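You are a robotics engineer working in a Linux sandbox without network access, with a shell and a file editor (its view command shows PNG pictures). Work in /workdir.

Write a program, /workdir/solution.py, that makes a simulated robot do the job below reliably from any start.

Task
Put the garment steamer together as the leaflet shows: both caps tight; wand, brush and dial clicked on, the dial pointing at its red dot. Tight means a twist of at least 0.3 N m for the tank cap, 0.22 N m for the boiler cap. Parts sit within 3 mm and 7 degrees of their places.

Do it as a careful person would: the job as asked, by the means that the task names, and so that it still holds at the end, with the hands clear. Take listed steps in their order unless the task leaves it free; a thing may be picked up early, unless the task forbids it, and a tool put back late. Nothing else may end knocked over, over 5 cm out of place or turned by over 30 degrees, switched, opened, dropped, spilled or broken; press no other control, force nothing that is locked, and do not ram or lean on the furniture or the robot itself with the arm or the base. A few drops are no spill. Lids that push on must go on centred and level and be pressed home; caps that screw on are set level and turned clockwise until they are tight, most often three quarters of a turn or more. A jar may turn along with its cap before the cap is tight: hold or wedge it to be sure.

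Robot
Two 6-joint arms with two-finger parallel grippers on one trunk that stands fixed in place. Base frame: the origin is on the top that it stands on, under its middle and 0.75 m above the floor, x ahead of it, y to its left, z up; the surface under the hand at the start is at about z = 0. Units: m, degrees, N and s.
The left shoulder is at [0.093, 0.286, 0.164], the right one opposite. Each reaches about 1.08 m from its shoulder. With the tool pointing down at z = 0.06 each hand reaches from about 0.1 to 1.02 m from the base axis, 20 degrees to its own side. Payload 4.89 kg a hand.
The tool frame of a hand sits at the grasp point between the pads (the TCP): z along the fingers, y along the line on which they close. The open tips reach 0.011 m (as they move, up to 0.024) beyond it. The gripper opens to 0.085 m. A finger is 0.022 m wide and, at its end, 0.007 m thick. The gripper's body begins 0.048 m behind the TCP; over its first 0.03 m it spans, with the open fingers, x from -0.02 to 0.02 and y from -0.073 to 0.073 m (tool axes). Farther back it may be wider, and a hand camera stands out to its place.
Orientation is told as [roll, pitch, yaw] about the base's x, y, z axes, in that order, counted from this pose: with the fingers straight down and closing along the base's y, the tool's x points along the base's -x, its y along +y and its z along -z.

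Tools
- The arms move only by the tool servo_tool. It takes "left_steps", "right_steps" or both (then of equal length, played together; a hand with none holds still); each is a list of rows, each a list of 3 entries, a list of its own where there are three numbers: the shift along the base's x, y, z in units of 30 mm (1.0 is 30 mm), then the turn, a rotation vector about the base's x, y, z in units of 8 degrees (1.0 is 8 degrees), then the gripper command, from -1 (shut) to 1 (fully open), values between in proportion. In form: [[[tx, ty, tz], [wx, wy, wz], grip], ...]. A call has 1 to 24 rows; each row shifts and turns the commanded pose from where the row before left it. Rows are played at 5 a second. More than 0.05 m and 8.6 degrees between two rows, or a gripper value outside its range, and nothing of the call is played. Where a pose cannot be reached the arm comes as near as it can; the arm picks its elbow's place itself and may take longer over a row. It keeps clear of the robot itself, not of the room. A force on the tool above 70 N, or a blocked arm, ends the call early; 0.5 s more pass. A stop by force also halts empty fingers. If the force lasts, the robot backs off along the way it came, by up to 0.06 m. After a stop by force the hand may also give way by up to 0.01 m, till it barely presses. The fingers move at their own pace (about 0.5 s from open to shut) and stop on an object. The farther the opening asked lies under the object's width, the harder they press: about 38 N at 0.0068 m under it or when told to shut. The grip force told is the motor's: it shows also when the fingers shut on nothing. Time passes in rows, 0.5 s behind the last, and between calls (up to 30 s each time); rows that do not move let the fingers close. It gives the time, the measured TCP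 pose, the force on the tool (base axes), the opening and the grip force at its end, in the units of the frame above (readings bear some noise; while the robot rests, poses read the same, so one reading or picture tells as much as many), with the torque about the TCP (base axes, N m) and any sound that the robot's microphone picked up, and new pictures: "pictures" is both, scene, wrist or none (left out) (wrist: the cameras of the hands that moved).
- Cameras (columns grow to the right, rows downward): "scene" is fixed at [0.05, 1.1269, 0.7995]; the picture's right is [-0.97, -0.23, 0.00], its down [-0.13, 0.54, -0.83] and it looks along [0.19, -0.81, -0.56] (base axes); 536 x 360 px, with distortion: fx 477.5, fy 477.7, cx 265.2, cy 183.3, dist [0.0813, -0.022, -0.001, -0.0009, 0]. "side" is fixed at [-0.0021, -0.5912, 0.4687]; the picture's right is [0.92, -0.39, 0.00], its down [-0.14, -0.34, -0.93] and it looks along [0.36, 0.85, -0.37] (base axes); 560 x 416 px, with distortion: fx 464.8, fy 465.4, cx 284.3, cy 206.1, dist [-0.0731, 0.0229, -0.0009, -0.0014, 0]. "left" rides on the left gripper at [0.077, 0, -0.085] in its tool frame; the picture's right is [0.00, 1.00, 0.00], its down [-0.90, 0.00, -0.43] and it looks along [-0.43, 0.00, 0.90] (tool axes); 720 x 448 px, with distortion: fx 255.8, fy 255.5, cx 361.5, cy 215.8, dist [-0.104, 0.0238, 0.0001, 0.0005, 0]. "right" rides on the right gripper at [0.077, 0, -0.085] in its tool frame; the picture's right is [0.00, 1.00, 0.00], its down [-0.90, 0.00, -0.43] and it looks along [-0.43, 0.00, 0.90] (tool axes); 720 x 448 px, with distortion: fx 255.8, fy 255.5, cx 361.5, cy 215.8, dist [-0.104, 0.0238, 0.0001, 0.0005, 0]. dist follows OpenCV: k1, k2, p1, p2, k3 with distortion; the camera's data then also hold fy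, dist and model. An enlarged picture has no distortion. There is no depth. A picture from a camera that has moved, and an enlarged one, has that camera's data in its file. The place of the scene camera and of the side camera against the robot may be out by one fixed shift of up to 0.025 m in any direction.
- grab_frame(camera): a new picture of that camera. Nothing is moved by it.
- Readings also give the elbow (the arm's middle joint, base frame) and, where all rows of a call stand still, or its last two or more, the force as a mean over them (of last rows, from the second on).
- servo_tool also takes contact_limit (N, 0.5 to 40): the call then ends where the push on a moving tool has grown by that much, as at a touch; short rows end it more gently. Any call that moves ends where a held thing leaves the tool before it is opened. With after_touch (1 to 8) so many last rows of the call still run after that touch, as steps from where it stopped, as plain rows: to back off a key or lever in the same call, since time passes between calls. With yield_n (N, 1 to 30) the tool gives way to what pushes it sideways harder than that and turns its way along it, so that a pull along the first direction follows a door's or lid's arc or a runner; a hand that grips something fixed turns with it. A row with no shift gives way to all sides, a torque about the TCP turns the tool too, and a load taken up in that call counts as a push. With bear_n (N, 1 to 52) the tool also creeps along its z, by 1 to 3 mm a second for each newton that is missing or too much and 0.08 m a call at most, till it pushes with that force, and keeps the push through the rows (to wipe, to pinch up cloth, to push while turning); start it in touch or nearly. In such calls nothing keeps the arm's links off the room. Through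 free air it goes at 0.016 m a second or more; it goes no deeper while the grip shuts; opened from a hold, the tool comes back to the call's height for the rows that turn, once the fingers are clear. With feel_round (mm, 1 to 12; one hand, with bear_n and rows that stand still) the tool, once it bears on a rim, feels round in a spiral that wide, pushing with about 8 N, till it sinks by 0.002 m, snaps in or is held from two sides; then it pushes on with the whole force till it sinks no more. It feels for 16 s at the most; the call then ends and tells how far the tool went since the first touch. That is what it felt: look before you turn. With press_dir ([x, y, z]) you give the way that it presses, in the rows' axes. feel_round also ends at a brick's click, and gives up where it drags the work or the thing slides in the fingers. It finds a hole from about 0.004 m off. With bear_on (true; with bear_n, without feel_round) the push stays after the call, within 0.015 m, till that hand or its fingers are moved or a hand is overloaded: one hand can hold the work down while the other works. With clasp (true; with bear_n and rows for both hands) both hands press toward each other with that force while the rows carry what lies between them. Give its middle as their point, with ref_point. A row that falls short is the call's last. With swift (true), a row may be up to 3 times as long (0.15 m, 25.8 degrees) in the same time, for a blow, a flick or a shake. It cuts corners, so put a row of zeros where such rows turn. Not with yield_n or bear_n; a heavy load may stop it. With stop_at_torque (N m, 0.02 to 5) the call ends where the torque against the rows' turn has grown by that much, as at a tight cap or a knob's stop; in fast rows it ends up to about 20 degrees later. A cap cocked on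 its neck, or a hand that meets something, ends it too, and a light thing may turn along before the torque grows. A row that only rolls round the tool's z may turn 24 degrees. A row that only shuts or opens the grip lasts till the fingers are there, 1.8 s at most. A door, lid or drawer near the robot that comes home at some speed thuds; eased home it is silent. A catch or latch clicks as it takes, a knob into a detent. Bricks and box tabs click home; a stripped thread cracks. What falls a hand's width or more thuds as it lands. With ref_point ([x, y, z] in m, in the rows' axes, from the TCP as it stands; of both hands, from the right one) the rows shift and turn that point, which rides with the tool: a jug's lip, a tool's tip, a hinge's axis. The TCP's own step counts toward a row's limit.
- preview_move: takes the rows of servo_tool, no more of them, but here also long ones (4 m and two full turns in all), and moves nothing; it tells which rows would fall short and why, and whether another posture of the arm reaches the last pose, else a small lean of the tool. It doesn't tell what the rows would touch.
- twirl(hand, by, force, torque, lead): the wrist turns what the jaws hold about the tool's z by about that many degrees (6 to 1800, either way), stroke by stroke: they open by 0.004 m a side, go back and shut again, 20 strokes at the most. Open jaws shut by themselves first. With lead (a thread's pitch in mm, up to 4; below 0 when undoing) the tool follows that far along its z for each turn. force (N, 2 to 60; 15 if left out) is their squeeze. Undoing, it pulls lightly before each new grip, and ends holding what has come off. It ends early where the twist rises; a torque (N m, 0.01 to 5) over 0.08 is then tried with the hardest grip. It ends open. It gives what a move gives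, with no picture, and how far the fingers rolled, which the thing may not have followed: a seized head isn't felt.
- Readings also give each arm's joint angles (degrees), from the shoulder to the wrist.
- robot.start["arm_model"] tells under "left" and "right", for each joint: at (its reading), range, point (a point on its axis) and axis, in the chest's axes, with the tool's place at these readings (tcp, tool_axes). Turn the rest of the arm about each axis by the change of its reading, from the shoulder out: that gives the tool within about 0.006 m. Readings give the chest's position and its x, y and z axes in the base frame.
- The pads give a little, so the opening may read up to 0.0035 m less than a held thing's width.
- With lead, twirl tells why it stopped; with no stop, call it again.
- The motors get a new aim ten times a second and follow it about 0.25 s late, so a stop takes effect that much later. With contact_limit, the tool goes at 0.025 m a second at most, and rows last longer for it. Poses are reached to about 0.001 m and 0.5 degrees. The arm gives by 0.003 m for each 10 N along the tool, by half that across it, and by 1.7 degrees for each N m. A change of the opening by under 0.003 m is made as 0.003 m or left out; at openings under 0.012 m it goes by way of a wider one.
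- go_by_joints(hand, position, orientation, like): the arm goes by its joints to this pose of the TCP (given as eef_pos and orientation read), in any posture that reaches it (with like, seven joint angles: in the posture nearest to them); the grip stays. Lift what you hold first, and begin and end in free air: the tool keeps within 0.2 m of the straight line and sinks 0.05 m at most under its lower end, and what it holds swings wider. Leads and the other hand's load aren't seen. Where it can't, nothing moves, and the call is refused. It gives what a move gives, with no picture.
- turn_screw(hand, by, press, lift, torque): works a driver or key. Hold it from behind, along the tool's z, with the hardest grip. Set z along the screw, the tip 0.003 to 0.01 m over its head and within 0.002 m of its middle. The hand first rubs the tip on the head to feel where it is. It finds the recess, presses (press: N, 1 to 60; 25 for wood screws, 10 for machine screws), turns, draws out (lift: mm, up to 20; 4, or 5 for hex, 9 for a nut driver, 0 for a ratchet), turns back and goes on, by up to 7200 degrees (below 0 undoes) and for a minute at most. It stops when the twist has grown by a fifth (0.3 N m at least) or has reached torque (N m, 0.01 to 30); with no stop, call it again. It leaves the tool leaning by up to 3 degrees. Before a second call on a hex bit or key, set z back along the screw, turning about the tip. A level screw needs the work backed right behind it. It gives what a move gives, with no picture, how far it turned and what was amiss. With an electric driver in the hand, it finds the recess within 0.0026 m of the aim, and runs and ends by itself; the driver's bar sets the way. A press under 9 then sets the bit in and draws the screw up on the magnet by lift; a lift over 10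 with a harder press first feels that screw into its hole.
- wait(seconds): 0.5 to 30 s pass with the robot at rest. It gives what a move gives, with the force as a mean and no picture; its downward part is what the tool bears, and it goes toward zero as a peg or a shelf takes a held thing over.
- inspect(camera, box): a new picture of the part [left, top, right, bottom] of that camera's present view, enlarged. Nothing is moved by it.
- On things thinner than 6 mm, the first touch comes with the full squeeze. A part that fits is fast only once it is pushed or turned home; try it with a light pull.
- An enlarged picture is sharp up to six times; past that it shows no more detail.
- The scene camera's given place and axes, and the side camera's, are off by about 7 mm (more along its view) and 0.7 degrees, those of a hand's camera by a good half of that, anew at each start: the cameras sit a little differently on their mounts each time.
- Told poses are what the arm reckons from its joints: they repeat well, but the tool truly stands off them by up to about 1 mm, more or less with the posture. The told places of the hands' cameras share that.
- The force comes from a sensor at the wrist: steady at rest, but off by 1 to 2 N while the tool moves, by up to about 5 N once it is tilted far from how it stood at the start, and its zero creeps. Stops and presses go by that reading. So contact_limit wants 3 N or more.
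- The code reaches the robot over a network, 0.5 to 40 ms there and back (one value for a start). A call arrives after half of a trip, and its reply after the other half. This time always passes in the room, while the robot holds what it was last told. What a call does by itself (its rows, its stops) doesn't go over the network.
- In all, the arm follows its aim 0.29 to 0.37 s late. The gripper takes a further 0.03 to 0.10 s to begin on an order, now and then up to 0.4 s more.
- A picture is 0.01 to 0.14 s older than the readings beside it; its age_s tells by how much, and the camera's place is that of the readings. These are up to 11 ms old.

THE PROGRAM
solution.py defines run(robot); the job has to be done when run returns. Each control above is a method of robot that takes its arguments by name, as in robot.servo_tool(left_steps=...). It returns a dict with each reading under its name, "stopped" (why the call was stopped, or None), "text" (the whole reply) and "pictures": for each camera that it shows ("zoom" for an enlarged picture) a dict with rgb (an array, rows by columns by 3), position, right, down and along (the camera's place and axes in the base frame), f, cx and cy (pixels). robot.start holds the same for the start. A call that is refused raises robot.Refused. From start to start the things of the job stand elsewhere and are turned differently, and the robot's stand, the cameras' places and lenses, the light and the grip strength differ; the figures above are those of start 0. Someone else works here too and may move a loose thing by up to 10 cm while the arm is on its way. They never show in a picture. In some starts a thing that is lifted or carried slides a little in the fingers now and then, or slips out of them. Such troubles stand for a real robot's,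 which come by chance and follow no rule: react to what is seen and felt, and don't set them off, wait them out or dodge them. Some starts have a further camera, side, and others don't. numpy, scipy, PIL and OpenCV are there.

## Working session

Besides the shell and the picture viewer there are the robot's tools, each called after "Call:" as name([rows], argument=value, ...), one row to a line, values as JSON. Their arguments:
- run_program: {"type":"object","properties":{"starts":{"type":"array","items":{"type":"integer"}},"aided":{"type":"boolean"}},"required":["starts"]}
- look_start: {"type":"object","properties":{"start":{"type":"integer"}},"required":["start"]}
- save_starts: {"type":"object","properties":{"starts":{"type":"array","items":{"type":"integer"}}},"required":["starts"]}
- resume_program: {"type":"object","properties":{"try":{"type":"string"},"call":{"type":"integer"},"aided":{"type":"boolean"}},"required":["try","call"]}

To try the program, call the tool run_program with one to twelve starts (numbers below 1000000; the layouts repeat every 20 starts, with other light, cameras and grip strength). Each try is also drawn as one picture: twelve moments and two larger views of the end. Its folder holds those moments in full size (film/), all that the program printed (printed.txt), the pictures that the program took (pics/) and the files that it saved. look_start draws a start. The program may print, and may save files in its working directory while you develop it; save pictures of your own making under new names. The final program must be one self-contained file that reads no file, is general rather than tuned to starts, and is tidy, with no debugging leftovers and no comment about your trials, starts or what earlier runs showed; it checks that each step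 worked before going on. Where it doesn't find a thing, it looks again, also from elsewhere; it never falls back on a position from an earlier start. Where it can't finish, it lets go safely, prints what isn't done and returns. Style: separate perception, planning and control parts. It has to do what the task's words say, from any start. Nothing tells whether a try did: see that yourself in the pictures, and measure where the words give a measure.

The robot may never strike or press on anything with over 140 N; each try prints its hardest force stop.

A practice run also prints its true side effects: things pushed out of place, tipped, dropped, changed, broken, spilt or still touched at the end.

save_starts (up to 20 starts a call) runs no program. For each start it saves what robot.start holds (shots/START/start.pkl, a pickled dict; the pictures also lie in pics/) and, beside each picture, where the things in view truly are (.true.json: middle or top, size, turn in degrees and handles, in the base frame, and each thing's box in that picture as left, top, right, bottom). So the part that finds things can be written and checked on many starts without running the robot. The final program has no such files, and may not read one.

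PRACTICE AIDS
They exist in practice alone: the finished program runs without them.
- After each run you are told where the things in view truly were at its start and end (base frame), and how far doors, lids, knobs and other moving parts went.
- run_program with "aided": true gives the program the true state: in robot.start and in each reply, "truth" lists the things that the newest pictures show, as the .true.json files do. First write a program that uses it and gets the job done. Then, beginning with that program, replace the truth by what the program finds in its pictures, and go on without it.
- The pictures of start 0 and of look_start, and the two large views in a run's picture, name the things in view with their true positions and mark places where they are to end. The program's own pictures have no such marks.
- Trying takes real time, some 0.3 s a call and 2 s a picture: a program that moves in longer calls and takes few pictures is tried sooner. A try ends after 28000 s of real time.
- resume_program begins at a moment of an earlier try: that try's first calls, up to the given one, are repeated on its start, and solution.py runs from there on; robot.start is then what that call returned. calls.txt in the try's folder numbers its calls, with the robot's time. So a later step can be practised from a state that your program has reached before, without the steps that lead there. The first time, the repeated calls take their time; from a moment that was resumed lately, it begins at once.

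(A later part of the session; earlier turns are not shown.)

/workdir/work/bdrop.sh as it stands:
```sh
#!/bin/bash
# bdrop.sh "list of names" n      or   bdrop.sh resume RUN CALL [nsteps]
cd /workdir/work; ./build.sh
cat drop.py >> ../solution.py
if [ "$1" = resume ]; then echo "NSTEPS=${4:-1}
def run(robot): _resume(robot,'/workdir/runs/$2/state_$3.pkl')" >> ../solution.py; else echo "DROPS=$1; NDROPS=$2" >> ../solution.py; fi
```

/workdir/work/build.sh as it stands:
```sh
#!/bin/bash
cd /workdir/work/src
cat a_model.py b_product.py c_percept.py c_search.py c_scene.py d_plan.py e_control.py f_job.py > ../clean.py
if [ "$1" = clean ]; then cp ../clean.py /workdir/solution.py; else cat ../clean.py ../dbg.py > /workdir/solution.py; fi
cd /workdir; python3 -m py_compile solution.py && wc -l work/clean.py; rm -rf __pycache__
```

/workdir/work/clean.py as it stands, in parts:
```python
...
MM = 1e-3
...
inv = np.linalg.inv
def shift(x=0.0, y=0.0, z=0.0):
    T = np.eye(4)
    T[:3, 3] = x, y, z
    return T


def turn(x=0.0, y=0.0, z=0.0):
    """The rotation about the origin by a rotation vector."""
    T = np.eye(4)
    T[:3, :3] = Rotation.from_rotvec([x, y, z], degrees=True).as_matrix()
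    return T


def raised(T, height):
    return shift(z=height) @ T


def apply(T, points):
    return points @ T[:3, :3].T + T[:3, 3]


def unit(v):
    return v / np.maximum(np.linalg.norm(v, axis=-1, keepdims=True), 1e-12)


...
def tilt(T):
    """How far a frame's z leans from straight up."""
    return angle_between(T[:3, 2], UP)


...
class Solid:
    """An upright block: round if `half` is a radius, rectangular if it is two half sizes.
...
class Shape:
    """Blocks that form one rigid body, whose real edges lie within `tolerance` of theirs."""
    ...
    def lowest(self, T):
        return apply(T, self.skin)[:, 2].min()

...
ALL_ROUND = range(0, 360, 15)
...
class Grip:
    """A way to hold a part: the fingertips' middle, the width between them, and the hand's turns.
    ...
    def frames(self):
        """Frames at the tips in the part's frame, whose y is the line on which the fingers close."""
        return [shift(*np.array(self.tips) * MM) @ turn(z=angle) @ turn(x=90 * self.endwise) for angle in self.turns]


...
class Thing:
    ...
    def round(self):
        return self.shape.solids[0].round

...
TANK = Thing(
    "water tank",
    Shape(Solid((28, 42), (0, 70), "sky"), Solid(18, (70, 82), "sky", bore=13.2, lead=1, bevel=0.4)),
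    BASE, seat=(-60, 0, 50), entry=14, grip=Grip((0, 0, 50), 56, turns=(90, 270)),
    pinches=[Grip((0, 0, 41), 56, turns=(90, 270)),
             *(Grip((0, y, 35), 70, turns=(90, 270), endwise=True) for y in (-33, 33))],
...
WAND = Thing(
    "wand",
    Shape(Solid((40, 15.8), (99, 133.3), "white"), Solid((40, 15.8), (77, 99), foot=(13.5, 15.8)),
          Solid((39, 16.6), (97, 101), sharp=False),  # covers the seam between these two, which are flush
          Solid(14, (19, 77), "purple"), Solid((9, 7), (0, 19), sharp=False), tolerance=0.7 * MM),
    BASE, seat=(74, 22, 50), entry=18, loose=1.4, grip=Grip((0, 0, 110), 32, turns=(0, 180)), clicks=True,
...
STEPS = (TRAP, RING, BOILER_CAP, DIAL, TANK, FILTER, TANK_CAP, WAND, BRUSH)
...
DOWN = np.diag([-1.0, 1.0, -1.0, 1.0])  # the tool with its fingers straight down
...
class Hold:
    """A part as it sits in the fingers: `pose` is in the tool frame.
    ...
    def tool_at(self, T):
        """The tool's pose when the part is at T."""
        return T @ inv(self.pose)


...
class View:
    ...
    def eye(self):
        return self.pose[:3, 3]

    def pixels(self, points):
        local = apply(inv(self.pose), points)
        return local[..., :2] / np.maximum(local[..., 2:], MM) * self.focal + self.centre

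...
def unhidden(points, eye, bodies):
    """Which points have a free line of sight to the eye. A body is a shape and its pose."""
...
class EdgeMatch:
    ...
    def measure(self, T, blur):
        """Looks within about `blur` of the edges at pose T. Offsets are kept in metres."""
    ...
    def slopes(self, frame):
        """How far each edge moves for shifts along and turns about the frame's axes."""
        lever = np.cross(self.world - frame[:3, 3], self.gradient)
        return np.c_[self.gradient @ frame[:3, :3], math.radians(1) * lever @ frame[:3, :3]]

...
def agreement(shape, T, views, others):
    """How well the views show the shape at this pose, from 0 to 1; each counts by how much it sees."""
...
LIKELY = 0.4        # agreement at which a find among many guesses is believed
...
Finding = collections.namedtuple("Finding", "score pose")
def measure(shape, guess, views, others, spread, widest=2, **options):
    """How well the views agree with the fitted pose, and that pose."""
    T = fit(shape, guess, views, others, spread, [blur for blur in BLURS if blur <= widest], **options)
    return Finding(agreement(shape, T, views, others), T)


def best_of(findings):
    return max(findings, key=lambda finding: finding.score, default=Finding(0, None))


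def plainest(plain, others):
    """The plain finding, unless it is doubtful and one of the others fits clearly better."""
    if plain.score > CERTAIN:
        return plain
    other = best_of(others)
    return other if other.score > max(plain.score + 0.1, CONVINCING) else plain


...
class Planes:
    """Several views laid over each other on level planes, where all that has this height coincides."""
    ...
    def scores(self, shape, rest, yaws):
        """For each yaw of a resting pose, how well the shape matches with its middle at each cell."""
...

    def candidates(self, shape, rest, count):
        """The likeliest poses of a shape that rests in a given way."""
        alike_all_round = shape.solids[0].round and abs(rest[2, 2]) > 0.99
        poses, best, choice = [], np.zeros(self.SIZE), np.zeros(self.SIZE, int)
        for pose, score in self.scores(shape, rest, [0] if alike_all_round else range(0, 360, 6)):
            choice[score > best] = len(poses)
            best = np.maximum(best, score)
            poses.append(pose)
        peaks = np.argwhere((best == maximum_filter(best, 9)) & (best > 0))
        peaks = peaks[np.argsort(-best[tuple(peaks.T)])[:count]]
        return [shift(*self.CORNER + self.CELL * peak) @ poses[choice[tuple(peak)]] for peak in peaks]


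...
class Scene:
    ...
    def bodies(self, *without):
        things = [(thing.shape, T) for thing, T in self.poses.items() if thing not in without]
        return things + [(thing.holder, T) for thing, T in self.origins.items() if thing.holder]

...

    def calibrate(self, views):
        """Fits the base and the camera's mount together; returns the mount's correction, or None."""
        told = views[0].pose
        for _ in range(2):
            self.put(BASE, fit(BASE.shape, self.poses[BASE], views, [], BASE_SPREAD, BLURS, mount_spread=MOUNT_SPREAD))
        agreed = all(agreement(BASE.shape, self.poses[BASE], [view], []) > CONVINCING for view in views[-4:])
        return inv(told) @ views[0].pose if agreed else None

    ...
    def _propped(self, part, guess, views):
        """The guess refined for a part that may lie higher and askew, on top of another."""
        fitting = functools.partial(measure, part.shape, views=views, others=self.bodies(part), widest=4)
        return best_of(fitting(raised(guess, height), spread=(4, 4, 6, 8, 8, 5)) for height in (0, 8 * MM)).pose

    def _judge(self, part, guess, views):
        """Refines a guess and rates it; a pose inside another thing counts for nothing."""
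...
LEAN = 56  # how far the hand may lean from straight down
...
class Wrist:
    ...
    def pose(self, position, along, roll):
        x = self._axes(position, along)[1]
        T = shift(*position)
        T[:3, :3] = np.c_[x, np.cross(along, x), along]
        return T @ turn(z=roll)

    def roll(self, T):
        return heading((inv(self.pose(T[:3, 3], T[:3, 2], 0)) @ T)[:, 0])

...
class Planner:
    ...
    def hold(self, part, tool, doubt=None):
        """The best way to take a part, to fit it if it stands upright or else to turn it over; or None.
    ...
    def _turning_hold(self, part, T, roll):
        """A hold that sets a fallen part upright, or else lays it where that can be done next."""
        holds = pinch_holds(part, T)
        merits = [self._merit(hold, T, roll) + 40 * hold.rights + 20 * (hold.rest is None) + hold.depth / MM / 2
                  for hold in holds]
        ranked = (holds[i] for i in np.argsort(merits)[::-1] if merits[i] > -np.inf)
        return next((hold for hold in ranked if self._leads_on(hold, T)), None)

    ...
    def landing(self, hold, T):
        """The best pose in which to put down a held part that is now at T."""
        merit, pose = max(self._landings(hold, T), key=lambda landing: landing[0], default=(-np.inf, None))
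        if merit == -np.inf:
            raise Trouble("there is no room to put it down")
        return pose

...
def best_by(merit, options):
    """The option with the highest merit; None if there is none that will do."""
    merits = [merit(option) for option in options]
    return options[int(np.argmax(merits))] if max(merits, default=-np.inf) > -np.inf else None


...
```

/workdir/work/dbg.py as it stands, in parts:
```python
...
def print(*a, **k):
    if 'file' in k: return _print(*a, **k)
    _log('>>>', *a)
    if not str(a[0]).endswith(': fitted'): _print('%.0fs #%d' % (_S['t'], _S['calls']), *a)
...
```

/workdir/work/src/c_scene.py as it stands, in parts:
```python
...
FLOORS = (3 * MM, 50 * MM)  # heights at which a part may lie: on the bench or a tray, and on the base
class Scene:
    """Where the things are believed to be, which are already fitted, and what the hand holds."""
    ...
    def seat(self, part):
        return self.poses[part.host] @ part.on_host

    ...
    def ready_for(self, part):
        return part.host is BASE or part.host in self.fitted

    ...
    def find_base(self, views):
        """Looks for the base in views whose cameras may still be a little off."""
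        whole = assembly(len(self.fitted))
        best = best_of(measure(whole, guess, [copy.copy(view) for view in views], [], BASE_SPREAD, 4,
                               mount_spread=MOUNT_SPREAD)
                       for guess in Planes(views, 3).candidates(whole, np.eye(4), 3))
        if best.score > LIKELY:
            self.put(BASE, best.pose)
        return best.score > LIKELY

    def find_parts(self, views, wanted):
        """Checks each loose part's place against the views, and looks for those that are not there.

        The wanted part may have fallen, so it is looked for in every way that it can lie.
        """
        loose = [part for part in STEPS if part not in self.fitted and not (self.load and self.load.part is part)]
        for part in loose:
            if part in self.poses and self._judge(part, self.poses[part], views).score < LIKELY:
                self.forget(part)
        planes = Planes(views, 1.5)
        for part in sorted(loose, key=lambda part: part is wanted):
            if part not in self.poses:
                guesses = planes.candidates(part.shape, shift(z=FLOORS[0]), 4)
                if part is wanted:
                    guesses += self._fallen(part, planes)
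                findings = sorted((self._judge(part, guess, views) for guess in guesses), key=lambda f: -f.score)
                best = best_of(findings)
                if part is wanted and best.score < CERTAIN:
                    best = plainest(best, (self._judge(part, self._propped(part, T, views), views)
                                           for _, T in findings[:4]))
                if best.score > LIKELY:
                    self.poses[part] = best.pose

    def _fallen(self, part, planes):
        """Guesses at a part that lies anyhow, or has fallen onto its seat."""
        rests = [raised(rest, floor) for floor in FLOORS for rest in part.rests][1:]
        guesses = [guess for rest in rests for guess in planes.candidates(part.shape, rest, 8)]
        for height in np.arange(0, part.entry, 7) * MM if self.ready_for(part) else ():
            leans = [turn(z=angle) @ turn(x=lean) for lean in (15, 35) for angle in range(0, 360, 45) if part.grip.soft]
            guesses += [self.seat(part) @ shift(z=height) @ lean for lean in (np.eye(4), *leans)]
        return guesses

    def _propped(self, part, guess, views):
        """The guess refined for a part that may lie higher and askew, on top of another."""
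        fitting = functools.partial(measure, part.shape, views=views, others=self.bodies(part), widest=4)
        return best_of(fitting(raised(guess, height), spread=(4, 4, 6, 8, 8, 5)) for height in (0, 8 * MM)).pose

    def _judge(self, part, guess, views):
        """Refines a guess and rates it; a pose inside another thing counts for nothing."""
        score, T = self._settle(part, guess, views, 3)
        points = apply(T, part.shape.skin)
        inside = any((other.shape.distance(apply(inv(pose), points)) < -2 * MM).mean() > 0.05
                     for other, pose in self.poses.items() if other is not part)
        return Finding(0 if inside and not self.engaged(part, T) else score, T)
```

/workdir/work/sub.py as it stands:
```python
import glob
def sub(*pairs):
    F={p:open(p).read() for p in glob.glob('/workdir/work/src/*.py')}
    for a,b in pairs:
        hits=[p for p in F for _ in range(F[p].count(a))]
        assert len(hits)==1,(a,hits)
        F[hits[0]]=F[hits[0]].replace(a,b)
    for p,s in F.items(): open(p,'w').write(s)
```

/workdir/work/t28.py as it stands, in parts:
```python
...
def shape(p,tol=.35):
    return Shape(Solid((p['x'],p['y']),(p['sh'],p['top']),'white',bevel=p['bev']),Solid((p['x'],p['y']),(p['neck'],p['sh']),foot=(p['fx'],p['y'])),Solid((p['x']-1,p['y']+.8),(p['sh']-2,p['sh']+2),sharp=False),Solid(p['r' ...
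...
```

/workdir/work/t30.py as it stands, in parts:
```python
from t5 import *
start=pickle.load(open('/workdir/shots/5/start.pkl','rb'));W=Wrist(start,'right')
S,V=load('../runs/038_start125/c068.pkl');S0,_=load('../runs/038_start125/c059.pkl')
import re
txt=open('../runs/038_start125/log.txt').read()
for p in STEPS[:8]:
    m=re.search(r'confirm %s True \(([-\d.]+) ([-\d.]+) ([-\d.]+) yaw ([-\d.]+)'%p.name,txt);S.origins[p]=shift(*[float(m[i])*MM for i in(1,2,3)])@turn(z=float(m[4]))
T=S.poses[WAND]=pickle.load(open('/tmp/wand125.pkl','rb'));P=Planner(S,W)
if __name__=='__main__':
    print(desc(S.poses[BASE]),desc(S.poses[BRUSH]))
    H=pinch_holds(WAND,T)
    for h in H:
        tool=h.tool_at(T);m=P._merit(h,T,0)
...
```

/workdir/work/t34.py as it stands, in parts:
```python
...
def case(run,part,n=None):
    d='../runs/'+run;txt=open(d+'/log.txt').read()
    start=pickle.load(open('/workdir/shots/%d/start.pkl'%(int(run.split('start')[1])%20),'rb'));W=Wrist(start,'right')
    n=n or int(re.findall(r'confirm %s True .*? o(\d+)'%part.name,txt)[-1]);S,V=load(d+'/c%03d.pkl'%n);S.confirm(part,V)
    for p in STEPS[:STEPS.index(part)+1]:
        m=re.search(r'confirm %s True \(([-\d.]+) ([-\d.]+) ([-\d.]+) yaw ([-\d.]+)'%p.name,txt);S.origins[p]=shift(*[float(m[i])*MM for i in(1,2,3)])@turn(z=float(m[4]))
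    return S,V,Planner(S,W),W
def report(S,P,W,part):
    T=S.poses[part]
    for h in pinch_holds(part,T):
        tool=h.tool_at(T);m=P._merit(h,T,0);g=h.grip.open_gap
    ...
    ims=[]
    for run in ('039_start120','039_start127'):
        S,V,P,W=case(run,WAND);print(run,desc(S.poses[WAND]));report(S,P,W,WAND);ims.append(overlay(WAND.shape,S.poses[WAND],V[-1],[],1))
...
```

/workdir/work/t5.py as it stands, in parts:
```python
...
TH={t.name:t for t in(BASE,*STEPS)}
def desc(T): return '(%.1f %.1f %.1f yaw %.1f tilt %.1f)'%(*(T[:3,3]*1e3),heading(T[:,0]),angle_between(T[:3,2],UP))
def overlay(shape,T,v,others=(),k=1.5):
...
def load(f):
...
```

View /tmp/m.png

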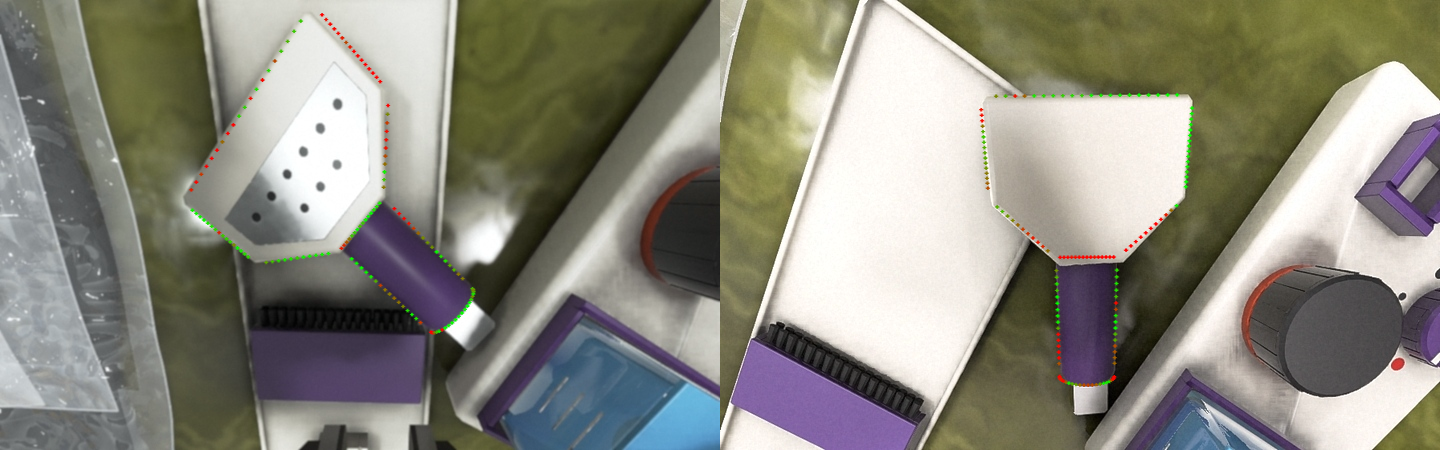

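```bash
cd /workdir/work; cat > t35.py <<'EOF'
from t5 import *
S,V=load('../runs/039_start121/survey043.pkl');part=TANK;P=Planes(V[:6],1.5);V=V[:6];S.poses.pop(part,None)
R=[]
for lean in (30,60,90):
    for ax in (0,90):
        rest=turn(y=lean)@turn(z=ax);rest=raised(rest,3*MM-part.shape.lowest(rest));t=time.time()
        C=P.candidates(part.shape,rest,3);t1=time.time()-t
        for g in C:
            f=S._judge(part,g,V);R.append(f);print(lean,ax,desc(g),'%.2f'%f.score,'%.1f %.1f'%(t1,time.time()-t))
R.sort(key=lambda f:-f.score);T=R[0].pose
for i in range(2):
    T=S._propped(part,T,V);f=S._judge(part,T,V);T=f.pose;print(desc(T),f.score,apply(T,part.shape.middle))
pickle.dump(T,open('/tmp/tank121.pkl','wb'))
S,V=load('../runs/039_start121/survey043.pkl');ims=[]
for v in [V[1],V[2],V[10],V[11]]:
    u=v.pixels(apply(T,part.shape.middle));im=overlay(part.shape,T,v,[],2.6);x,y=np.clip((u*2.6-[396,246]).astype(int),0,[1080,670]);ims.append(im[y:y+493,x:x+792])
cv2.imwrite('/tmp/m.png',np.r_[np.concatenate(ims[:2],1),np.concatenate(ims[2:],1)])
EOF
python3 t35.py
```

```text
30 0 (414.3 330.5 17.0 yaw 108.0 tilt 30.0) 0.23 1.5 2.2
30 0 (408.3 314.5 17.0 yaw 108.0 tilt 30.0) 0.14 1.5 2.9
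30 0 (392.0 308.5 17.0 yaw -90.0 tilt 30.0) 0.03 1.5 3.6
30 90 (392.0 311.5 24.0 yaw 180.0 tilt 30.0) 0.15 1.0 1.7
30 90 (402.0 329.5 24.0 yaw 180.0 tilt 30.0) 0.20 1.0 2.4
30 90 (402.1 342.4 24.0 yaw -6.0 tilt 30.0) 0.10 1.0 3.1
60 0 (423.7 318.7 27.2 yaw 96.0 tilt 60.0) 0.47 0.9 1.6
60 0 (439.8 307.0 27.2 yaw 162.0 tilt 60.0) 0.12 0.9 2.3
60 0 (453.5 404.0 27.2 yaw 180.0 tilt 60.0) 0.10 0.9 2.9
60 90 (406.0 312.5 39.4 yaw 180.0 tilt 60.0) 0.31 0.9 1.5
60 90 (401.7 351.3 39.4 yaw -6.0 tilt 60.0) 0.10 0.9 2.3
60 90 (398.7 333.7 39.4 yaw 84.0 tilt 60.0) 0.18 0.9 2.9
90 0 (422.0 373.0 31.0 yaw -90.0 tilt 90.0) 0.18 0.9 1.7
90 0 (462.1 337.5 31.0 yaw 168.0 tilt 90.0) 0.21 0.9 2.4
90 0 (389.0 416.0 31.0 yaw 0.0 tilt 90.0) 0.18 0.9 3.0
90 90 (377.2 338.3 45.0 yaw 84.0 tilt 90.0) 0.22 0.6 1.3
90 90 (445.0 332.0 45.0 yaw -90.0 tilt 90.0) 0.15 0.6 2.0
90 90 (371.0 392.0 45.0 yaw 90.0 tilt 90.0) 0.17 0.6 2.7
(421.2 318.6 27.6 yaw 96.0 tilt 59.5) 0.4856557810103392 [0.42023313 0.35387398 0.04844089]
(421.2 318.6 27.6 yaw 96.0 tilt 59.5) 0.4860485988582215 [0.42022427 0.35388792 0.04840585]
```

View /tmp/m.png

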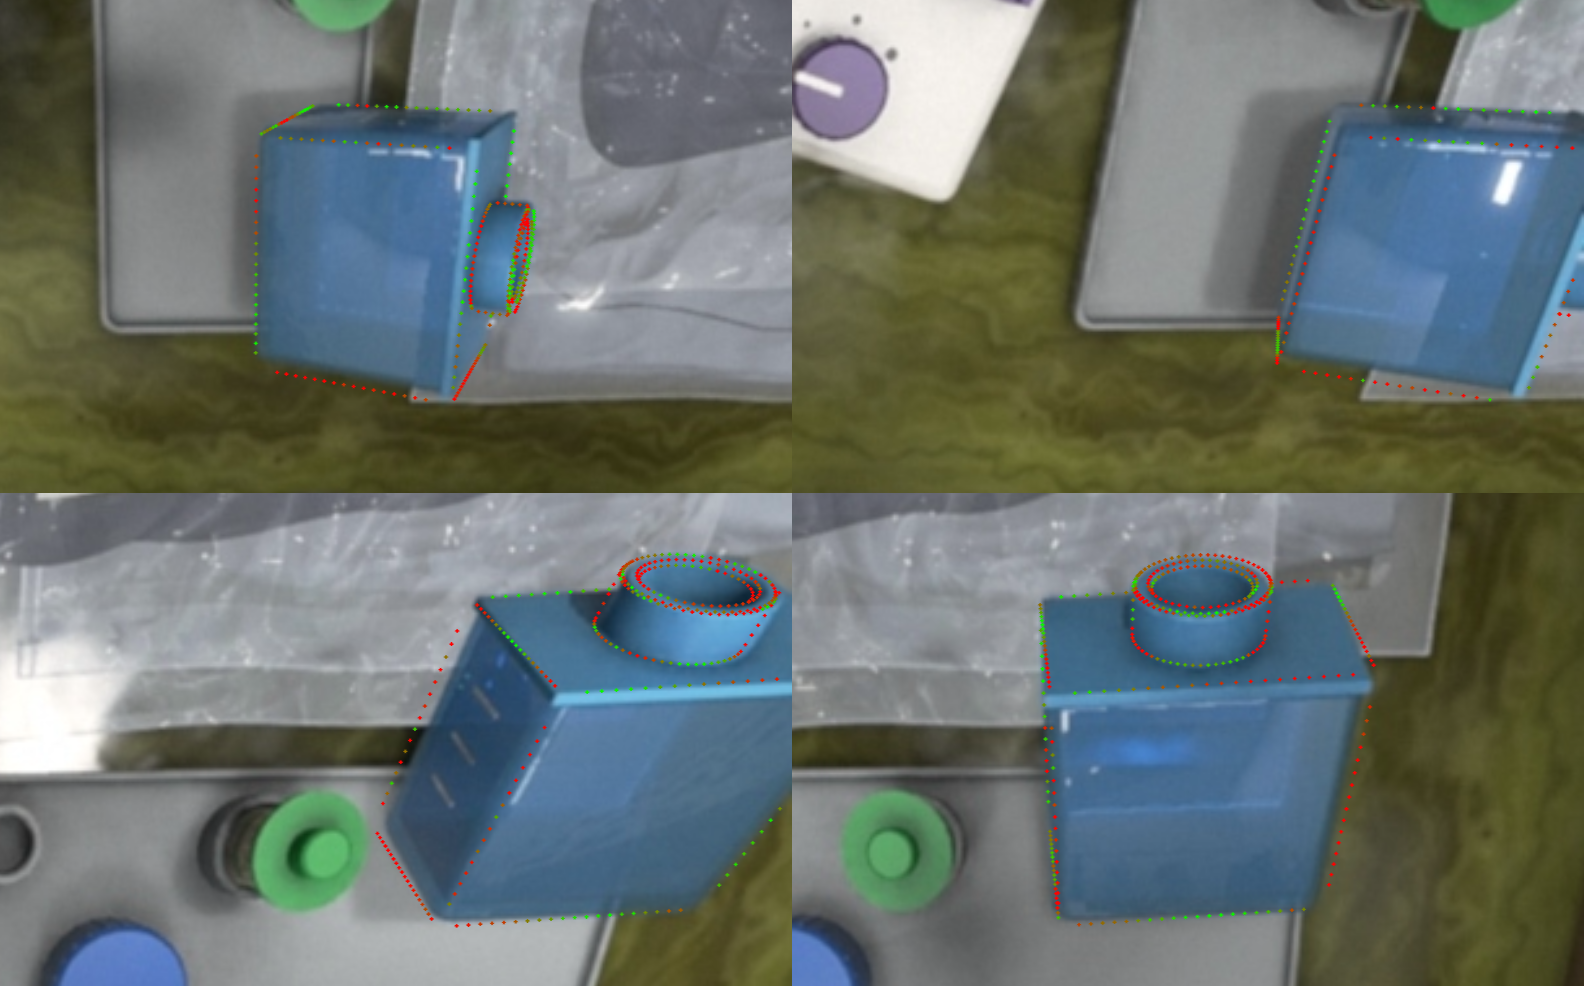

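```bash
cd /workdir/work; cat > t36.py <<'EOF'
from t5 import *
import glob,re
S,V=load('../runs/039_start121/survey043.pkl');LY=[V[i] for i in(1,2,10,11)];TL=pickle.load(open('/tmp/tank121.pkl','rb'));OL=S.bodies(TANK)
ST=[]
for d in sorted(glob.glob('../runs/038_start12[0-8]')):
    L=re.findall(r'confirm water tank True \(([-\d.]+) ([-\d.]+) ([-\d.]+) yaw ([-\d.]+).*? o(\d+)',open(d+'/log.txt').read())
    m=L[1];S,V=load(d+'/c%03d.pkl'%int(m[4]));S0,V0=load(d+'/survey001.pkl')
    m2=L[-1];S2,V2=load(d+'/c%03d.pkl'%int(m2[4]))
    ST.append((shift(float(m[0])*MM,float(m[1])*MM,4*MM)@turn(z=float(m[3])),V,V0[:3],S.bodies(TANK),S2.poses[TANK],V2,S2.bodies(TANK)))
def cost(B):
    a=measure(B,TL,LY,OL,(2,2,2,3,3,3),3)
    r=[measure(B,s[0],s[1],s[3],(3,3,3,0,0,3),2) for s in ST]
    c=[agreement(B,f.pose,s[1][-1:],s[3]) for f,s in zip(r,ST)];f=[agreement(B,f.pose,s[2],s[3]) for f,s in zip(r,ST)]
    g=[measure(B,s[4],s[5],s[6],(3,3,3,0,0,3),2) for s in ST]
    print('lying %.2f'%a.score,(apply(a.pose,B.middle)*1e3).round(1),'close %.2f %.2f far %.2f %.2f seated %.2f %.2f'%(np.mean(c),min(c),np.mean(f),min(f),np.mean([x.score for x in g]),min(x.score for x in g)),'z',np.round([x.pose[2,3]*1e3 for x in r],1),np.round([x.pose[2,3]*1e3 for x in g],1),flush=True)
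neck=Solid(18, (70, 82), "sky", bore=13.2, lead=1, bevel=0.4)
cost(TANK.shape)
for i,lid,tol in ((1,67,.35),(1,67,.7),(.5,67,.7),(1.5,67,.7)):
    print(i,lid,tol,end=' ');cost(Shape(Solid((28,42),(lid,70),'sky'),Solid((28-i,42-i),(0,lid),'sky'),neck,tolerance=tol*MM))
cost(Shape(Solid((28,42),(0,70),'sky'),neck,tolerance=.7*MM))
EOF
python3 t36.py
```

```text
lying 0.42 [419.7 353.6  48.4] close 0.60 0.55 far 0.59 0.49 seated 0.67 0.60 z [3.8 4.3 3.8 4.8 3.8 3.9 4.9 4.  5.3] [49.8 49.6 50.  50.6 49.7 49.9 50.1 49.6 51. ]
1 67 0.35 lying 0.45 [419.3 353.4  48.9] close 0.59 0.51 far 0.58 0.51 seated 0.65 0.59 z [3.8 4.4 4.1 4.8 3.8 4.1 4.9 4.1 5.2] [49.9 49.6 50.  50.7 49.6 49.8 50.1 49.6 51. ]
1 67 0.7 lying 0.52 [419.3 353.4  48.9] close 0.71 0.63 far 0.62 0.57 seated 0.76 0.70 z [3.8 4.4 4.1 4.8 3.8 4.1 4.9 4.1 5.2] [49.9 49.6 50.  50.7 49.6 49.8 50.1 49.6 51. ]
0.5 67 0.7 lying 0.52 [419.5 353.5  48.8] close 0.71 0.64 far 0.63 0.56 seated 0.76 0.70 z [3.8 4.3 3.8 4.8 3.8 4.1 4.9 4.  5.2] [49.9 49.3 50.  50.6 49.7 49.9 50.1 49.7 51. ]
1.5 67 0.7 lying 0.52 [419.2 353.3  49.1] close 0.70 0.63 far 0.64 0.57 seated 0.77 0.70 z [3.8 4.3 3.8 4.8 3.8 4.1 4.9 4.1 5.3] [49.9 49.9 50.  50.6 49.9 50.1 50.  49.7 51. ]
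lying 0.49 [419.7 353.6  48.4] close 0.72 0.64 far 0.63 0.55 seated 0.77 0.70 z [3.8 4.3 3.8 4.8 3.8 3.9 4.9 4.  5.3] [49.8 49.6 50.  50.6 49.7 49.9 50.1 49.6 51. ]
```

```bash
cd /workdir/work; python3 - <<'EOF'
from sub import sub
sub(
('Solid(18, (70, 82), "sky", bore=13.2, lead=1, bevel=0.4)),','Solid(18, (70, 82), "sky", bore=13.2, lead=1, bevel=0.4),\n          tolerance=0.7 * MM),'),
('''    def candidates(self, shape, rest, count):
        """The likeliest poses of a shape that rests in a given way."""''','''    def candidates(self, shape, rest, count):
        """The likeliest poses of a shape that rests in a given way, with their scores."""'''),
('''        return [shift(*self.CORNER + self.CELL * peak) @ poses[choice[tuple(peak)]] for peak in peaks]
''','''        return [Finding(best[i, j], shift(*self.CORNER + self.CELL * np.array([i, j])) @ poses[choice[i, j]])
                for i, j in peaks]
'''),
('for guess in Planes(views, 3).candidates','for _, guess in Planes(views, 3).candidates'),
('''def best_of(findings):''','''def ranked(findings):
    return sorted(findings, key=lambda finding: -finding.score)


def best_of(findings):'''),
('''        ranked = (holds[i] for i in np.argsort(merits)[::-1] if merits[i] > -np.inf)
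        return next((hold for hold in ranked if''','''        in_turn = (holds[i] for i in np.argsort(merits)[::-1] if merits[i] > -np.inf)
        return next((hold for hold in in_turn if'''),
)
s=open('src/c_scene.py').read()
a=s.index("            if part not in self.poses:\n                guesses");b=s.index("    def _propped")
s=s[:a]+'''            if part not in self.poses:
                upright = [guess for _, guess in planes.candidates(part.shape, shift(z=FLOORS[0]), 4)]
                if part is not wanted:
                    best = best_of(self._judge(part, guess, views) for guess in upright)
                else:
                    best = self._pick(part, upright + self._fallen(part, planes), views)
                    if best.score < LIKELY + 0.1:
                        best = best_of([best, self._pick(part, self._leaning(part, planes), views)])
                if best.score > LIKELY:
                    self.poses[part] = best.pose

    def _fallen(self, part, planes):
        """Guesses at a part that lies on the level, or has fallen onto its seat."""
        rests = [raised(rest, floor) for floor in FLOORS for rest in part.rests][1:]
        guesses = [guess for rest in rests for _, guess in planes.candidates(part.shape, rest, 6)]
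        for height in np.arange(0, part.entry, 7) * MM if self.ready_for(part) else ():
            leans = [turn(z=angle) @ turn(x=lean) for lean in (15, 35) for angle in range(0, 360, 45) if part.grip.soft]
            guesses += [self.seat(part) @ shift(z=height) @ lean for lean in (np.eye(4), *leans)]
        return guesses

    def _leaning(self, part, planes):
        """Guesses at a part that leans on something, at any angle."""
        spins = [0] if part.round else range(0, 360, 30)
        leans = [turn(y=lean) @ turn(z=spin) for lean in range(30, 180, 30) for spin in spins]
        rests = [raised(lean, FLOORS[0] - part.shape.lowest(lean)) for lean in leans]
        return [guess for _, guess in ranked(f for rest in rests for f in planes.candidates(part.shape, rest, 4))[:24]]

    def _pick(self, part, guesses, views):
        """The best of the guesses at a fallen part."""
        findings = ranked(self._judge(part, guess, views) for guess in guesses)
        return plainest(findings[0], (self._judge(part, self._propped(part, T, views), views) for _, T in findings[:4]))

'''+s[b:]
open('src/c_scene.py','w').write(s)
EOF
./build.sh; cat > t37.py <<'EOF'
from t5 import *
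_j=Scene._pick
def pick(s,part,g,V):
    t=time.time();r=_j(s,part,g,V);print('  pick',len(g),'%.2f'%r.score,desc(r.pose),(apply(r.pose,part.shape.middle)*1e3).round(),'%.0fs'%(time.time()-t),flush=True);return r
Scene._pick=pick
for a in sys.argv[1:]:
    f,n=a.split(':');S,V=load('../runs/'+f+'.pkl');t=time.time();S.poses.pop(TH[n],None);S.find_parts(V,TH[n]);print(a,TH[n] in S.poses,'%.0fs'%(time.time()-t))
EOF
python3 t37.py "039_start121/survey042:water tank"
```

```text
1726 work/clean.py
  pick 72 0.29 (420.4 356.3 85.2 yaw -88.5 tilt 180.0) [420. 356.  44.] 49sTraceback (most recent call last):
  File "/workdir/work/t37.py", line 7, in <module>
    f,n=a.split(':');S,V=load('../runs/'+f+'.pkl');t=time.time();S.poses.pop(TH[n],None);S.find_parts(V,TH[n]);print(a,TH[n] in S.poses,'%.0fs'%(time.time()-t))
                                                                                         ~~~~~~~~~~~~^^^^^^^^^
  File "<string>", line 950, in find_parts
  File "<string>", line 968, in _leaning
  File "<string>", line 672, in ranked
  File "<string>", line 968, in <genexpr>
  File "<string>", line 784, in candidates
  File "<string>", line 774, in scores
  File "<string>", line 758, in _mean
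ZeroDivisionError: division by zero
```

```bash
cd /workdir/work; python3 - <<'EOF'
from sub import sub
sub(
('''        level = np.nonzero((np.abs(tangents[:, 2]) < 0.3) & unhidden(edges, above, [(shape, rest)]))[0]
''','''        slopes, shown = np.abs(tangents[:, 2]), unhidden(edges, above, [(shape, rest)])
        level = np.nonzero(shown & (slopes <= max(0.3, np.median(slopes[shown]))))[0]
'''),
('''            directions = tangents[level] @ R[:3, :3].T
''','''            directions = unit(tangents[level] @ R[:2, :3].T)
'''),
('''        return plainest(findings[0], (self._judge(part, self._propped(part, T, views), views) for _, T in findings[:4]))
''','''        propped = (self._judge(part, self._propped(part, T, views), views) for _, T in findings[:4])
        return plainest(best_of(findings), propped)
'''),
('''    pinches=[Grip((0, 0, 40), 28, turns=(90, 270)), Grip((0, 0, 108), 32, turns=(0, 180))],''',
'''    pinches=[*(Grip((0, 0, z), 28, turns=(90, 270)) for z in (32, 40, 50, 62)), Grip((0, 0, 108), 32, turns=(0, 180))],'''),
)
EOF
./build.sh; (python3 t37.py "039_start121/survey042:water tank" > /tmp/a.txt 2>&1 &); python3 - <<'EOF'
import sys;sys.argv=['x']
from t34 import *
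def plan(S,P,part):
    seq=[]
    for i in range(4):
        h=P.hold(part,shift(.3,0,.2)@DOWN)
        if h is None: seq.append('X');break
        tag='%s l%.0f d%.0f'%(h.grip.tips,180-tilt(h.tool_at(S.poses[part])),h.depth*1e3)
        if h.rest is None: seq.append(tag+' fit');break
        L=P.landing(h,S.poses[part]);seq.append(tag+' -> '+desc(L));S.poses[part]=L
    return seq
for run in ('039_start120','039_start127'):
    S,V,P,W=case(run,WAND);print(plan(S,P,WAND))
S,V,P,W=case('039_start121',TANK);S.poses[TANK]=pickle.load(open('/tmp/tank121.pkl','rb'));report(S,P,W,TANK);print(plan(S,P,TANK))
open('t34.py','a').write('''
def plan(S,P,part):
    seq=[]
    for i in range(4):
        h=P.hold(part,shift(.3,0,.2)@DOWN)
        if h is None: seq.append('X');break
        tag='%s l%.0f d%.0f'%(h.grip.tips,180-tilt(h.tool_at(S.poses[part])),h.depth*1e3)
        if h.rest is None: seq.append(tag+' fit');break
        L=P.landing(h,S.poses[part]);seq.append(tag+' -> '+desc(L));S.poses[part]=L
    return seq
''')
EOF
sleep 100; cat /tmp/a.txt
```

```text
1728 work/clean.py
['X']
['X']
['X']
  pick 72 0.29 (420.4 356.3 85.2 yaw -88.5 tilt 180.0) [420. 356.  44.] 54s
```

```bash
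cd /workdir/work; python3 - <<'EOF' | grep -v "lean  7\|lean 16\|lean 20\|None"
import sys;sys.argv=['x']
from t34 import *
for run in ('039_start120','039_start127'):
    S,V,P,W=case(run,WAND);print(run);WAND.pinches=WAND.pinches[2:4] if len(WAND.pinches)>2 else WAND.pinches;report(S,P,W,WAND)
EOF
cat /tmp/a.txt
```

```text
039_start120
(0, 0, 50) lean 11 roll  173 rest [ 0. -1.  0.] depth 28 fingers -4.0 cam -27.5 joints 135.4 x 272 merit -inf False
(0, 0, 50) lean  2 roll  173 rest [ 0. -1.  0.] depth 26 fingers -3.4 cam -13.4 joints 152.8 x 243 merit -inf False
(0, 0, 50) lean 34 roll  171 rest [0. 0. 1.] depth 33 fingers 2.4 cam 35.2 joints -0.7 x 147 merit -inf False
(0, 0, 50) lean 34 roll   -9 rest [0. 0. 1.] depth 33 fingers 2.4 cam 12.5 joints -0.7 x 147 merit -inf False
(0, 0, 50) lean  2 roll   -7 rest [ 0. -1.  0.] depth 26 fingers -3.4 cam 113.9 joints 152.8 x 243 merit -inf False
(0, 0, 50) lean 11 roll   -7 rest [ 0. -1.  0.] depth 28 fingers -4.0 cam 76.4 joints 135.4 x 272 merit -inf False
(0, 0, 62) lean 11 roll  173 rest [ 0. -1.  0.] depth 28 fingers 0.1 cam -27.8 joints 144.1 x 264 merit -inf False
(0, 0, 62) lean  2 roll  172 rest [ 0. -1.  0.] depth 26 fingers 1.8 cam -13.0 joints 144.4 x 235 merit -inf False
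(0, 0, 62) lean  2 roll   -8 rest [ 0. -1.  0.] depth 26 fingers 1.8 cam 105.6 joints 144.4 x 235 merit -inf False
(0, 0, 62) lean 11 roll   -7 rest [ 0. -1.  0.] depth 28 fingers 0.1 cam 132.6 joints 144.1 x 264 merit -inf False
039_start127
(0, 0, 50) lean 34 roll   17 rest [0. 0. 1.] depth 33 fingers 0.9 cam 70.0 joints 47.3 x 77 merit -inf False
(0, 0, 50) lean  2 roll   13 rest [-0.  1.  0.] depth 26 fingers -7.2 cam 52.2 joints 205.9 x 190 merit -inf False
(0, 0, 50) lean 11 roll   12 rest [-0.  1.  0.] depth 28 fingers -9.3 cam 44.5 joints 178.4 x 224 merit -inf False
(0, 0, 50) lean 11 roll -168 rest [-0.  1.  0.] depth 28 fingers -9.3 cam -5.7 joints 178.4 x 224 merit -inf False
(0, 0, 50) lean  2 roll -167 rest [-0.  1.  0.] depth 26 fingers -7.2 cam -4.8 joints 205.9 x 190 merit -inf False
(0, 0, 50) lean 34 roll -163 rest [0. 0. 1.] depth 33 fingers 0.9 cam 25.0 joints 47.3 x 77 merit -inf False
(0, 0, 62) lean  2 roll   14 rest [-0.  1.  0.] depth 26 fingers -5.3 cam 57.9 joints 200.2 x 181 merit -inf False
(0, 0, 62) lean 11 roll   12 rest [-0.  1.  0.] depth 28 fingers -8.9 cam 50.2 joints 187.8 x 214 merit -inf False
(0, 0, 62) lean 11 roll -168 rest [-0.  1.  0.] depth 28 fingers -8.9 cam -6.6 joints 187.8 x 214 merit -inf False
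(0, 0, 62) lean  2 roll -166 rest [-0.  1.  0.] depth 26 fingers -5.3 cam -6.4 joints 200.2 x 181 merit -inf False
  pick 72 0.29 (420.4 356.3 85.2 yaw -88.5 tilt 180.0) [420. 356.  44.] 54s
```

```bash
cd /workdir; cat /tmp/a.txt; grep -H ">>> .*left the tool" runs/*/log.txt | sed -E 's/runs\///; s/\/log.txt: */ /; s/: stopped.*//; s/>>> //' | tr '\n' ';'; echo; ls -d runs/*_start* | wc -l
```

```text
  pick 72 0.29 (420.4 356.3 85.2 yaw -88.5 tilt 180.0) [420. 356.  44.] 54s
  pick 24 0.49 (420.7 318.2 28.2 yaw 91.5 tilt 60.0) [420. 354.  49.] 22s
039_start121/survey042:water tank True 132s
016_start21 109.5 #74 seal ring;018_start38 85.9 #61 seal ring;018_start38 117.2 #87 seal ring;024_start69 89.0 #60 seal ring;026_start72 107.6 #63 seal ring;026_start82 67.9 #37 limescale trap;034_start109 69.6 #37 limescale trap;034_start115 70.3 #37 limescale trap;036_start108 282.8 #148 dial;036_start112 135.3 #85 seal ring;038_start119 101.2 #66 seal ring;038_start122 72.7 #39 limescale trap;038_start125 439.6 #219 wand;038_start126 272.9 #140 water tank;039_start119 68.9 #37 limescale trap;039_start121 285.8 #149 water tank;
111
```

```bash
cd /workdir/work; python3 - <<'EOF'
from sub import sub
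sub(
('''        return best_by(merit, holds) or self._turning_hold(part, T, self.wrist.roll(tool))

    def _turning_hold(self, part, T, roll):
        """A hold that sets a fallen part upright, or else lays it where that can be done next."""
        holds = pinch_holds(part, T)
''','''        turning = functools.partial(self._turning_hold, T=T, roll=self.wrist.roll(tool))
        return best_by(merit, holds) or turning(pinch_holds(part, T)) or turning(pinch_holds(part, T, awkward=True))

    def _turning_hold(self, holds, T, roll):
        """Of these holds, one that sets a fallen part upright, or else lays it where that can be done next."""
'''),
('''        in_turn = (holds[i] for i in np.argsort(merits)[::-1] if merits[i] > -np.inf)
''','''        in_turn = (holds[i] for i in np.argsort(merits)[::-1][:60] if merits[i] > -np.inf)
'''),
('def pinch_holds(part, T):','def pinch_holds(part, T, awkward=False):'),
('''    A slender part, which needs a holder to stand, may also be fitted straight from such a hold.
''','''    A slender part, which comes in a holder, may also be fitted straight from such a hold.
    In `awkward` holds the fingers may close on a slant and hold by their very tips.
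'''),
('''    holds = []
    for grip in part.pinches:
        level = [frame for frame in grip.frames() if abs((T @ frame)[2, 1]) < (0.14 if part.round else 0.3)]
''','''    holds = []
    for grip in part.pinches:
        slant = 0.56 if awkward else 0.14 if grip.turns is ALL_ROUND else 0.3
        level = [frame for frame in grip.frames() if abs((T @ frame)[2, 1]) < slant]
'''),
('''                if max(leans) < (LEAN if turned else 23) and tilt(rest) < 135:
                    holds += deepest(Hold(part, grip, inv(tips), rest), T)
''','''                if max(leans) < (LEAN if turned else 36 if awkward else 23) and tilt(rest) < 135:
                    holds += deepest(Hold(part, grip, inv(tips), rest), T, (4 if awkward else 12) * MM)
'''),
('''def deepest(hold, T):
    """The hold, given for the fingertips, as deep as the part and the floor allow; none if none does."""''',
'''def deepest(hold, T, most):
    """The hold, given for the fingertips, up to `most` deeper as the part and the floor allow; none if none does."""'''),
('np.arange(12, -4, -2) * MM:','np.arange(most, -3 * MM, -2 * MM):'),
('Grip((0, 0, z), 28, turns=(90, 270)) for z in (32, 40, 50, 62)','Grip((0, 0, z), 28) for z in (40, 50, 62)'),
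)
EOF
./build.sh; cat > t38.py <<'EOF'
import sys;sys.argv=['x']
from t34 import *
for run in ('039_start120','039_start127'):
    S,V,P,W=case(run,WAND);t=time.time();print(plan(S,P,WAND),time.time()-t)
S,V,P,W=case('039_start121',TANK);S.poses[TANK]=pickle.load(open('/tmp/tank121.pkl','rb'));t=time.time();print(plan(S,P,TANK),time.time()-t)
from t30 import *
t=time.time();print(plan(S,P,WAND),time.time()-t)
EOF
python3 t38.py
```

```text
1730 work/clean.py
['(0, 0, 62) l30 d16 -> (186.4 -125.1 16.7 yaw -30.0 tilt 88.0)', '(0, 0, 50) l34 d33 -> (427.7 -69.3 4.5 yaw -90.4 tilt 0.0)', '(0, 0, 110) l0 d23 fit'] 6.560223817825317
['(0, 0, 62) l33 d31 -> (156.3 -126.3 16.5 yaw 90.0 tilt 88.0)', '(0, 0, 50) l34 d33 -> (415.0 250.4 3.4 yaw 60.0 tilt 0.0)', '(0, 0, 110) l0 d23 fit'] 5.781413793563843
['(0, 33, 35) l44 d32 -> (186.2 -105.1 45.9 yaw 120.0 tilt 90.0)', '(0, 0, 41) l45 d62 -> (200.0 190.0 0.0 yaw 0.0 tilt 0.0)', '(0, 0, 50) l0 d32 fit'] 12.566116333007812
['(0, 0, 62) l16 d30 -> (483.3 157.7 13.3 yaw -30.0 tilt 88.0)', '(0, 0, 40) l34 d34 -> (415.3 299.9 3.3 yaw 30.0 tilt 0.0)', '(0, 0, 110) l0 d23 fit'] 4.56249213218689
```

Call:
save_starts(starts=[121,125])

```text
shots/121: start.pkl, pics/000_scene.true.json, pics/000_right.true.json, pics/000_left.true.json, pics/000_side.true.json
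shots/125: start.pkl, pics/000_scene.true.json, pics/000_right.true.json, pics/000_left.true.json, pics/000_side.true.json
```

```bash
cd /workdir/work; cat > mkstate.py <<'EOF'
from t5 import *
import re,glob
run,call,name=sys.argv[1],int(sys.argv[2]),sys.argv[3];d='../runs/'+run;txt=open(d+'/log.txt').read()
n=[int(m[2]) for m in re.finditer(r'#(\d+) survey (\d+)',txt) if int(m[1])>call][0]
raw=pickle.load(open(d+'/survey%03d.pkl'%n,'rb'));S,V=load(d+'/survey%03d.pkl'%n);O={}
for p in STEPS[:STEPS.index(TH[name])+1]:
    m=re.findall(r'confirm %s True \(([-\d.]+) ([-\d.]+) ([-\d.]+) yaw ([-\d.]+)'%p.name,txt)[1];O[p.name]=shift(*[float(m[i])*MM for i in(0,1,2)])@turn(z=float(m[3]))
l=[l for l in txt.split('\n') if 'calibrate' in l][-1];a=eval(l[l.index('(['):])
start=pickle.load(open('../shots/%s/start.pkl'%run.split('start')[1],'rb'));start.pop('truth',None)
g=TH[name].grip
pickle.dump(dict(poses=raw['poses'],origins=O,fitted=raw['fitted'],tint=raw['views'][0].get('tint',TINT[0]),mount=shift(*np.array(a[0])*MM)@turn(*a[1]),start=start,opening=(g.width-g.squeeze)*MM),open(d+'/state_%d.pkl'%call,'wb'))
EOF
python3 mkstate.py 039_start121 150 "water tank"; python3 mkstate.py 038_start125 220 wand; ls ../runs/039_start12[07]/state* ../runs/039_start121/state* ../runs/038_start125/state*; ./bdrop.sh resume 039_start120 232
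```

```text
../runs/038_start125/state_220.pkl
../runs/039_start120/state_232.pkl
../runs/039_start121/state_150.pkl
../runs/039_start127/state_229.pkl
1730 work/clean.py
```

Call:
resume_program(try="039_start120", call=232)

```text
start 120: the program ran to its end; ended at 617 s after 85 calls; force stops 0; side effects: none; picture: runs/041_start120/film.png
truly, at the start (base frame, m): steamer base middle [0.32, 0.087, 0.036], turned 159.0 degrees; limescale trap middle [0.245, 0.328, 0.032], turned -90.0 degrees; seal ring middle [0.219, -0.068, 0.008], turned -91.0 degrees; water tank middle [0.415, 0.3, 0.045], turned -90.0 degrees; filter cartridge middle [0.33, 0.326, 0.039], turned -90.0 degrees; boiler cap middle [0.287, -0.051, 0.022], turned 80.0 degrees; steam dial middle [0.211, 0.282, 0.012], turned -140.0 degrees; tank cap middle [0.285, 0.28, 0.02], turned -90.0 degrees; steam wand middle [0.427, -0.07, 0.072], turned -91.0 degrees; fabric brush middle [0.359, -0.069, 0.013], turned -91.0 degrees; front flap middle [0.57, 0.533, 0.295], turned to 0.0 degrees (shut 0.0, open 90.0); front flap middle [0.572, 0.537, 0.211], turned to 0.0 degrees (shut 0.0, open 90.0); front flap middle [0.575, 0.523, 0.379], turned to 0.0 degrees (shut 0.0, open 90.0); front flap middle [0.578, 0.54, 0.127], turned to 0.0 degrees (shut 0.0, open 90.0); steamer leaflet middle [0.69, 0.108, 0.3], turned -90.0 degrees; front flap middle [0.569, 0.506, 0.462], turned to 0.0 degrees (shut 0.0, open 90.0)
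truly, at the end (base frame, m): steamer base middle [0.32, 0.083, 0.036], turned 150.0 degrees; limescale trap middle [0.297, 0.071, 0.06], turned -119.0 degrees; seal ring middle [0.297, 0.071, 0.054], turned -110.0 degrees; water tank middle [0.372, 0.054, 0.091], turned 151.0 degrees; filter cartridge middle [0.372, 0.054, 0.112], turned -105.0 degrees; boiler cap middle [0.297, 0.071, 0.075], turned 62.0 degrees; steam dial middle [0.296, 0.132, 0.059], turned 151.0 degrees; tank cap middle [0.372, 0.054, 0.137], turned -153.0 degrees; steam wand middle [0.245, 0.101, 0.118], turned 150.0 degrees; fabric brush middle [0.363, -0.07, 0.013], turned -92.0 degrees; wand tray middle [0.327, -0.069, 0.011], turned -91.0 degrees; tank tray middle [0.325, 0.3, 0.012], turned -90.0 degrees; front flap middle [0.579, 0.165, 0.127], turned to 0.0 degrees (shut 0.0, open 90.0); front flap middle [0.573, 0.166, 0.043], turned to 0.0 degrees (shut 0.0, open 90.0); steamer leaflet middle [0.69, 0.108, 0.3], turned -90.0 degrees
truly, parts that move: front flap turns from 0 (shut) to 90 (open) degrees: 0 at the start, 0 to 0 on the way, 0 at the end; front flap turns from 0 (shut) to 90 (open) degrees: 0 at the start, 0 to 0 on the way, 0 at the end; front flap turns from 0 (shut) to 90 (open) degrees: 0 at the start, 0 to 0 on the way, 0 at the end; front flap turns from 0 (shut) to 90 (open) degrees: 0 at the start, 0 to 0 on the way, 0 at the end; front flap turns from 0 (shut) to 90 (open) degrees: 0 at the start, 0 to 0 on the way, 0 at the end; front flap turns from 0 (shut) to 90 (open) degrees: 0 at the start, 0 to 0 on the way, 0 at the end; front flap turns from 0 (shut) to 90 (open) degrees: 0 at the start, 0 to 0 on the way, 0 at the end; front flap turns from 0 (shut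) to 90 (open) degrees: 0 at the start, 0 to 0 on the way, 0 at the end
572s #60 wand: it is not home
wand fitted
```

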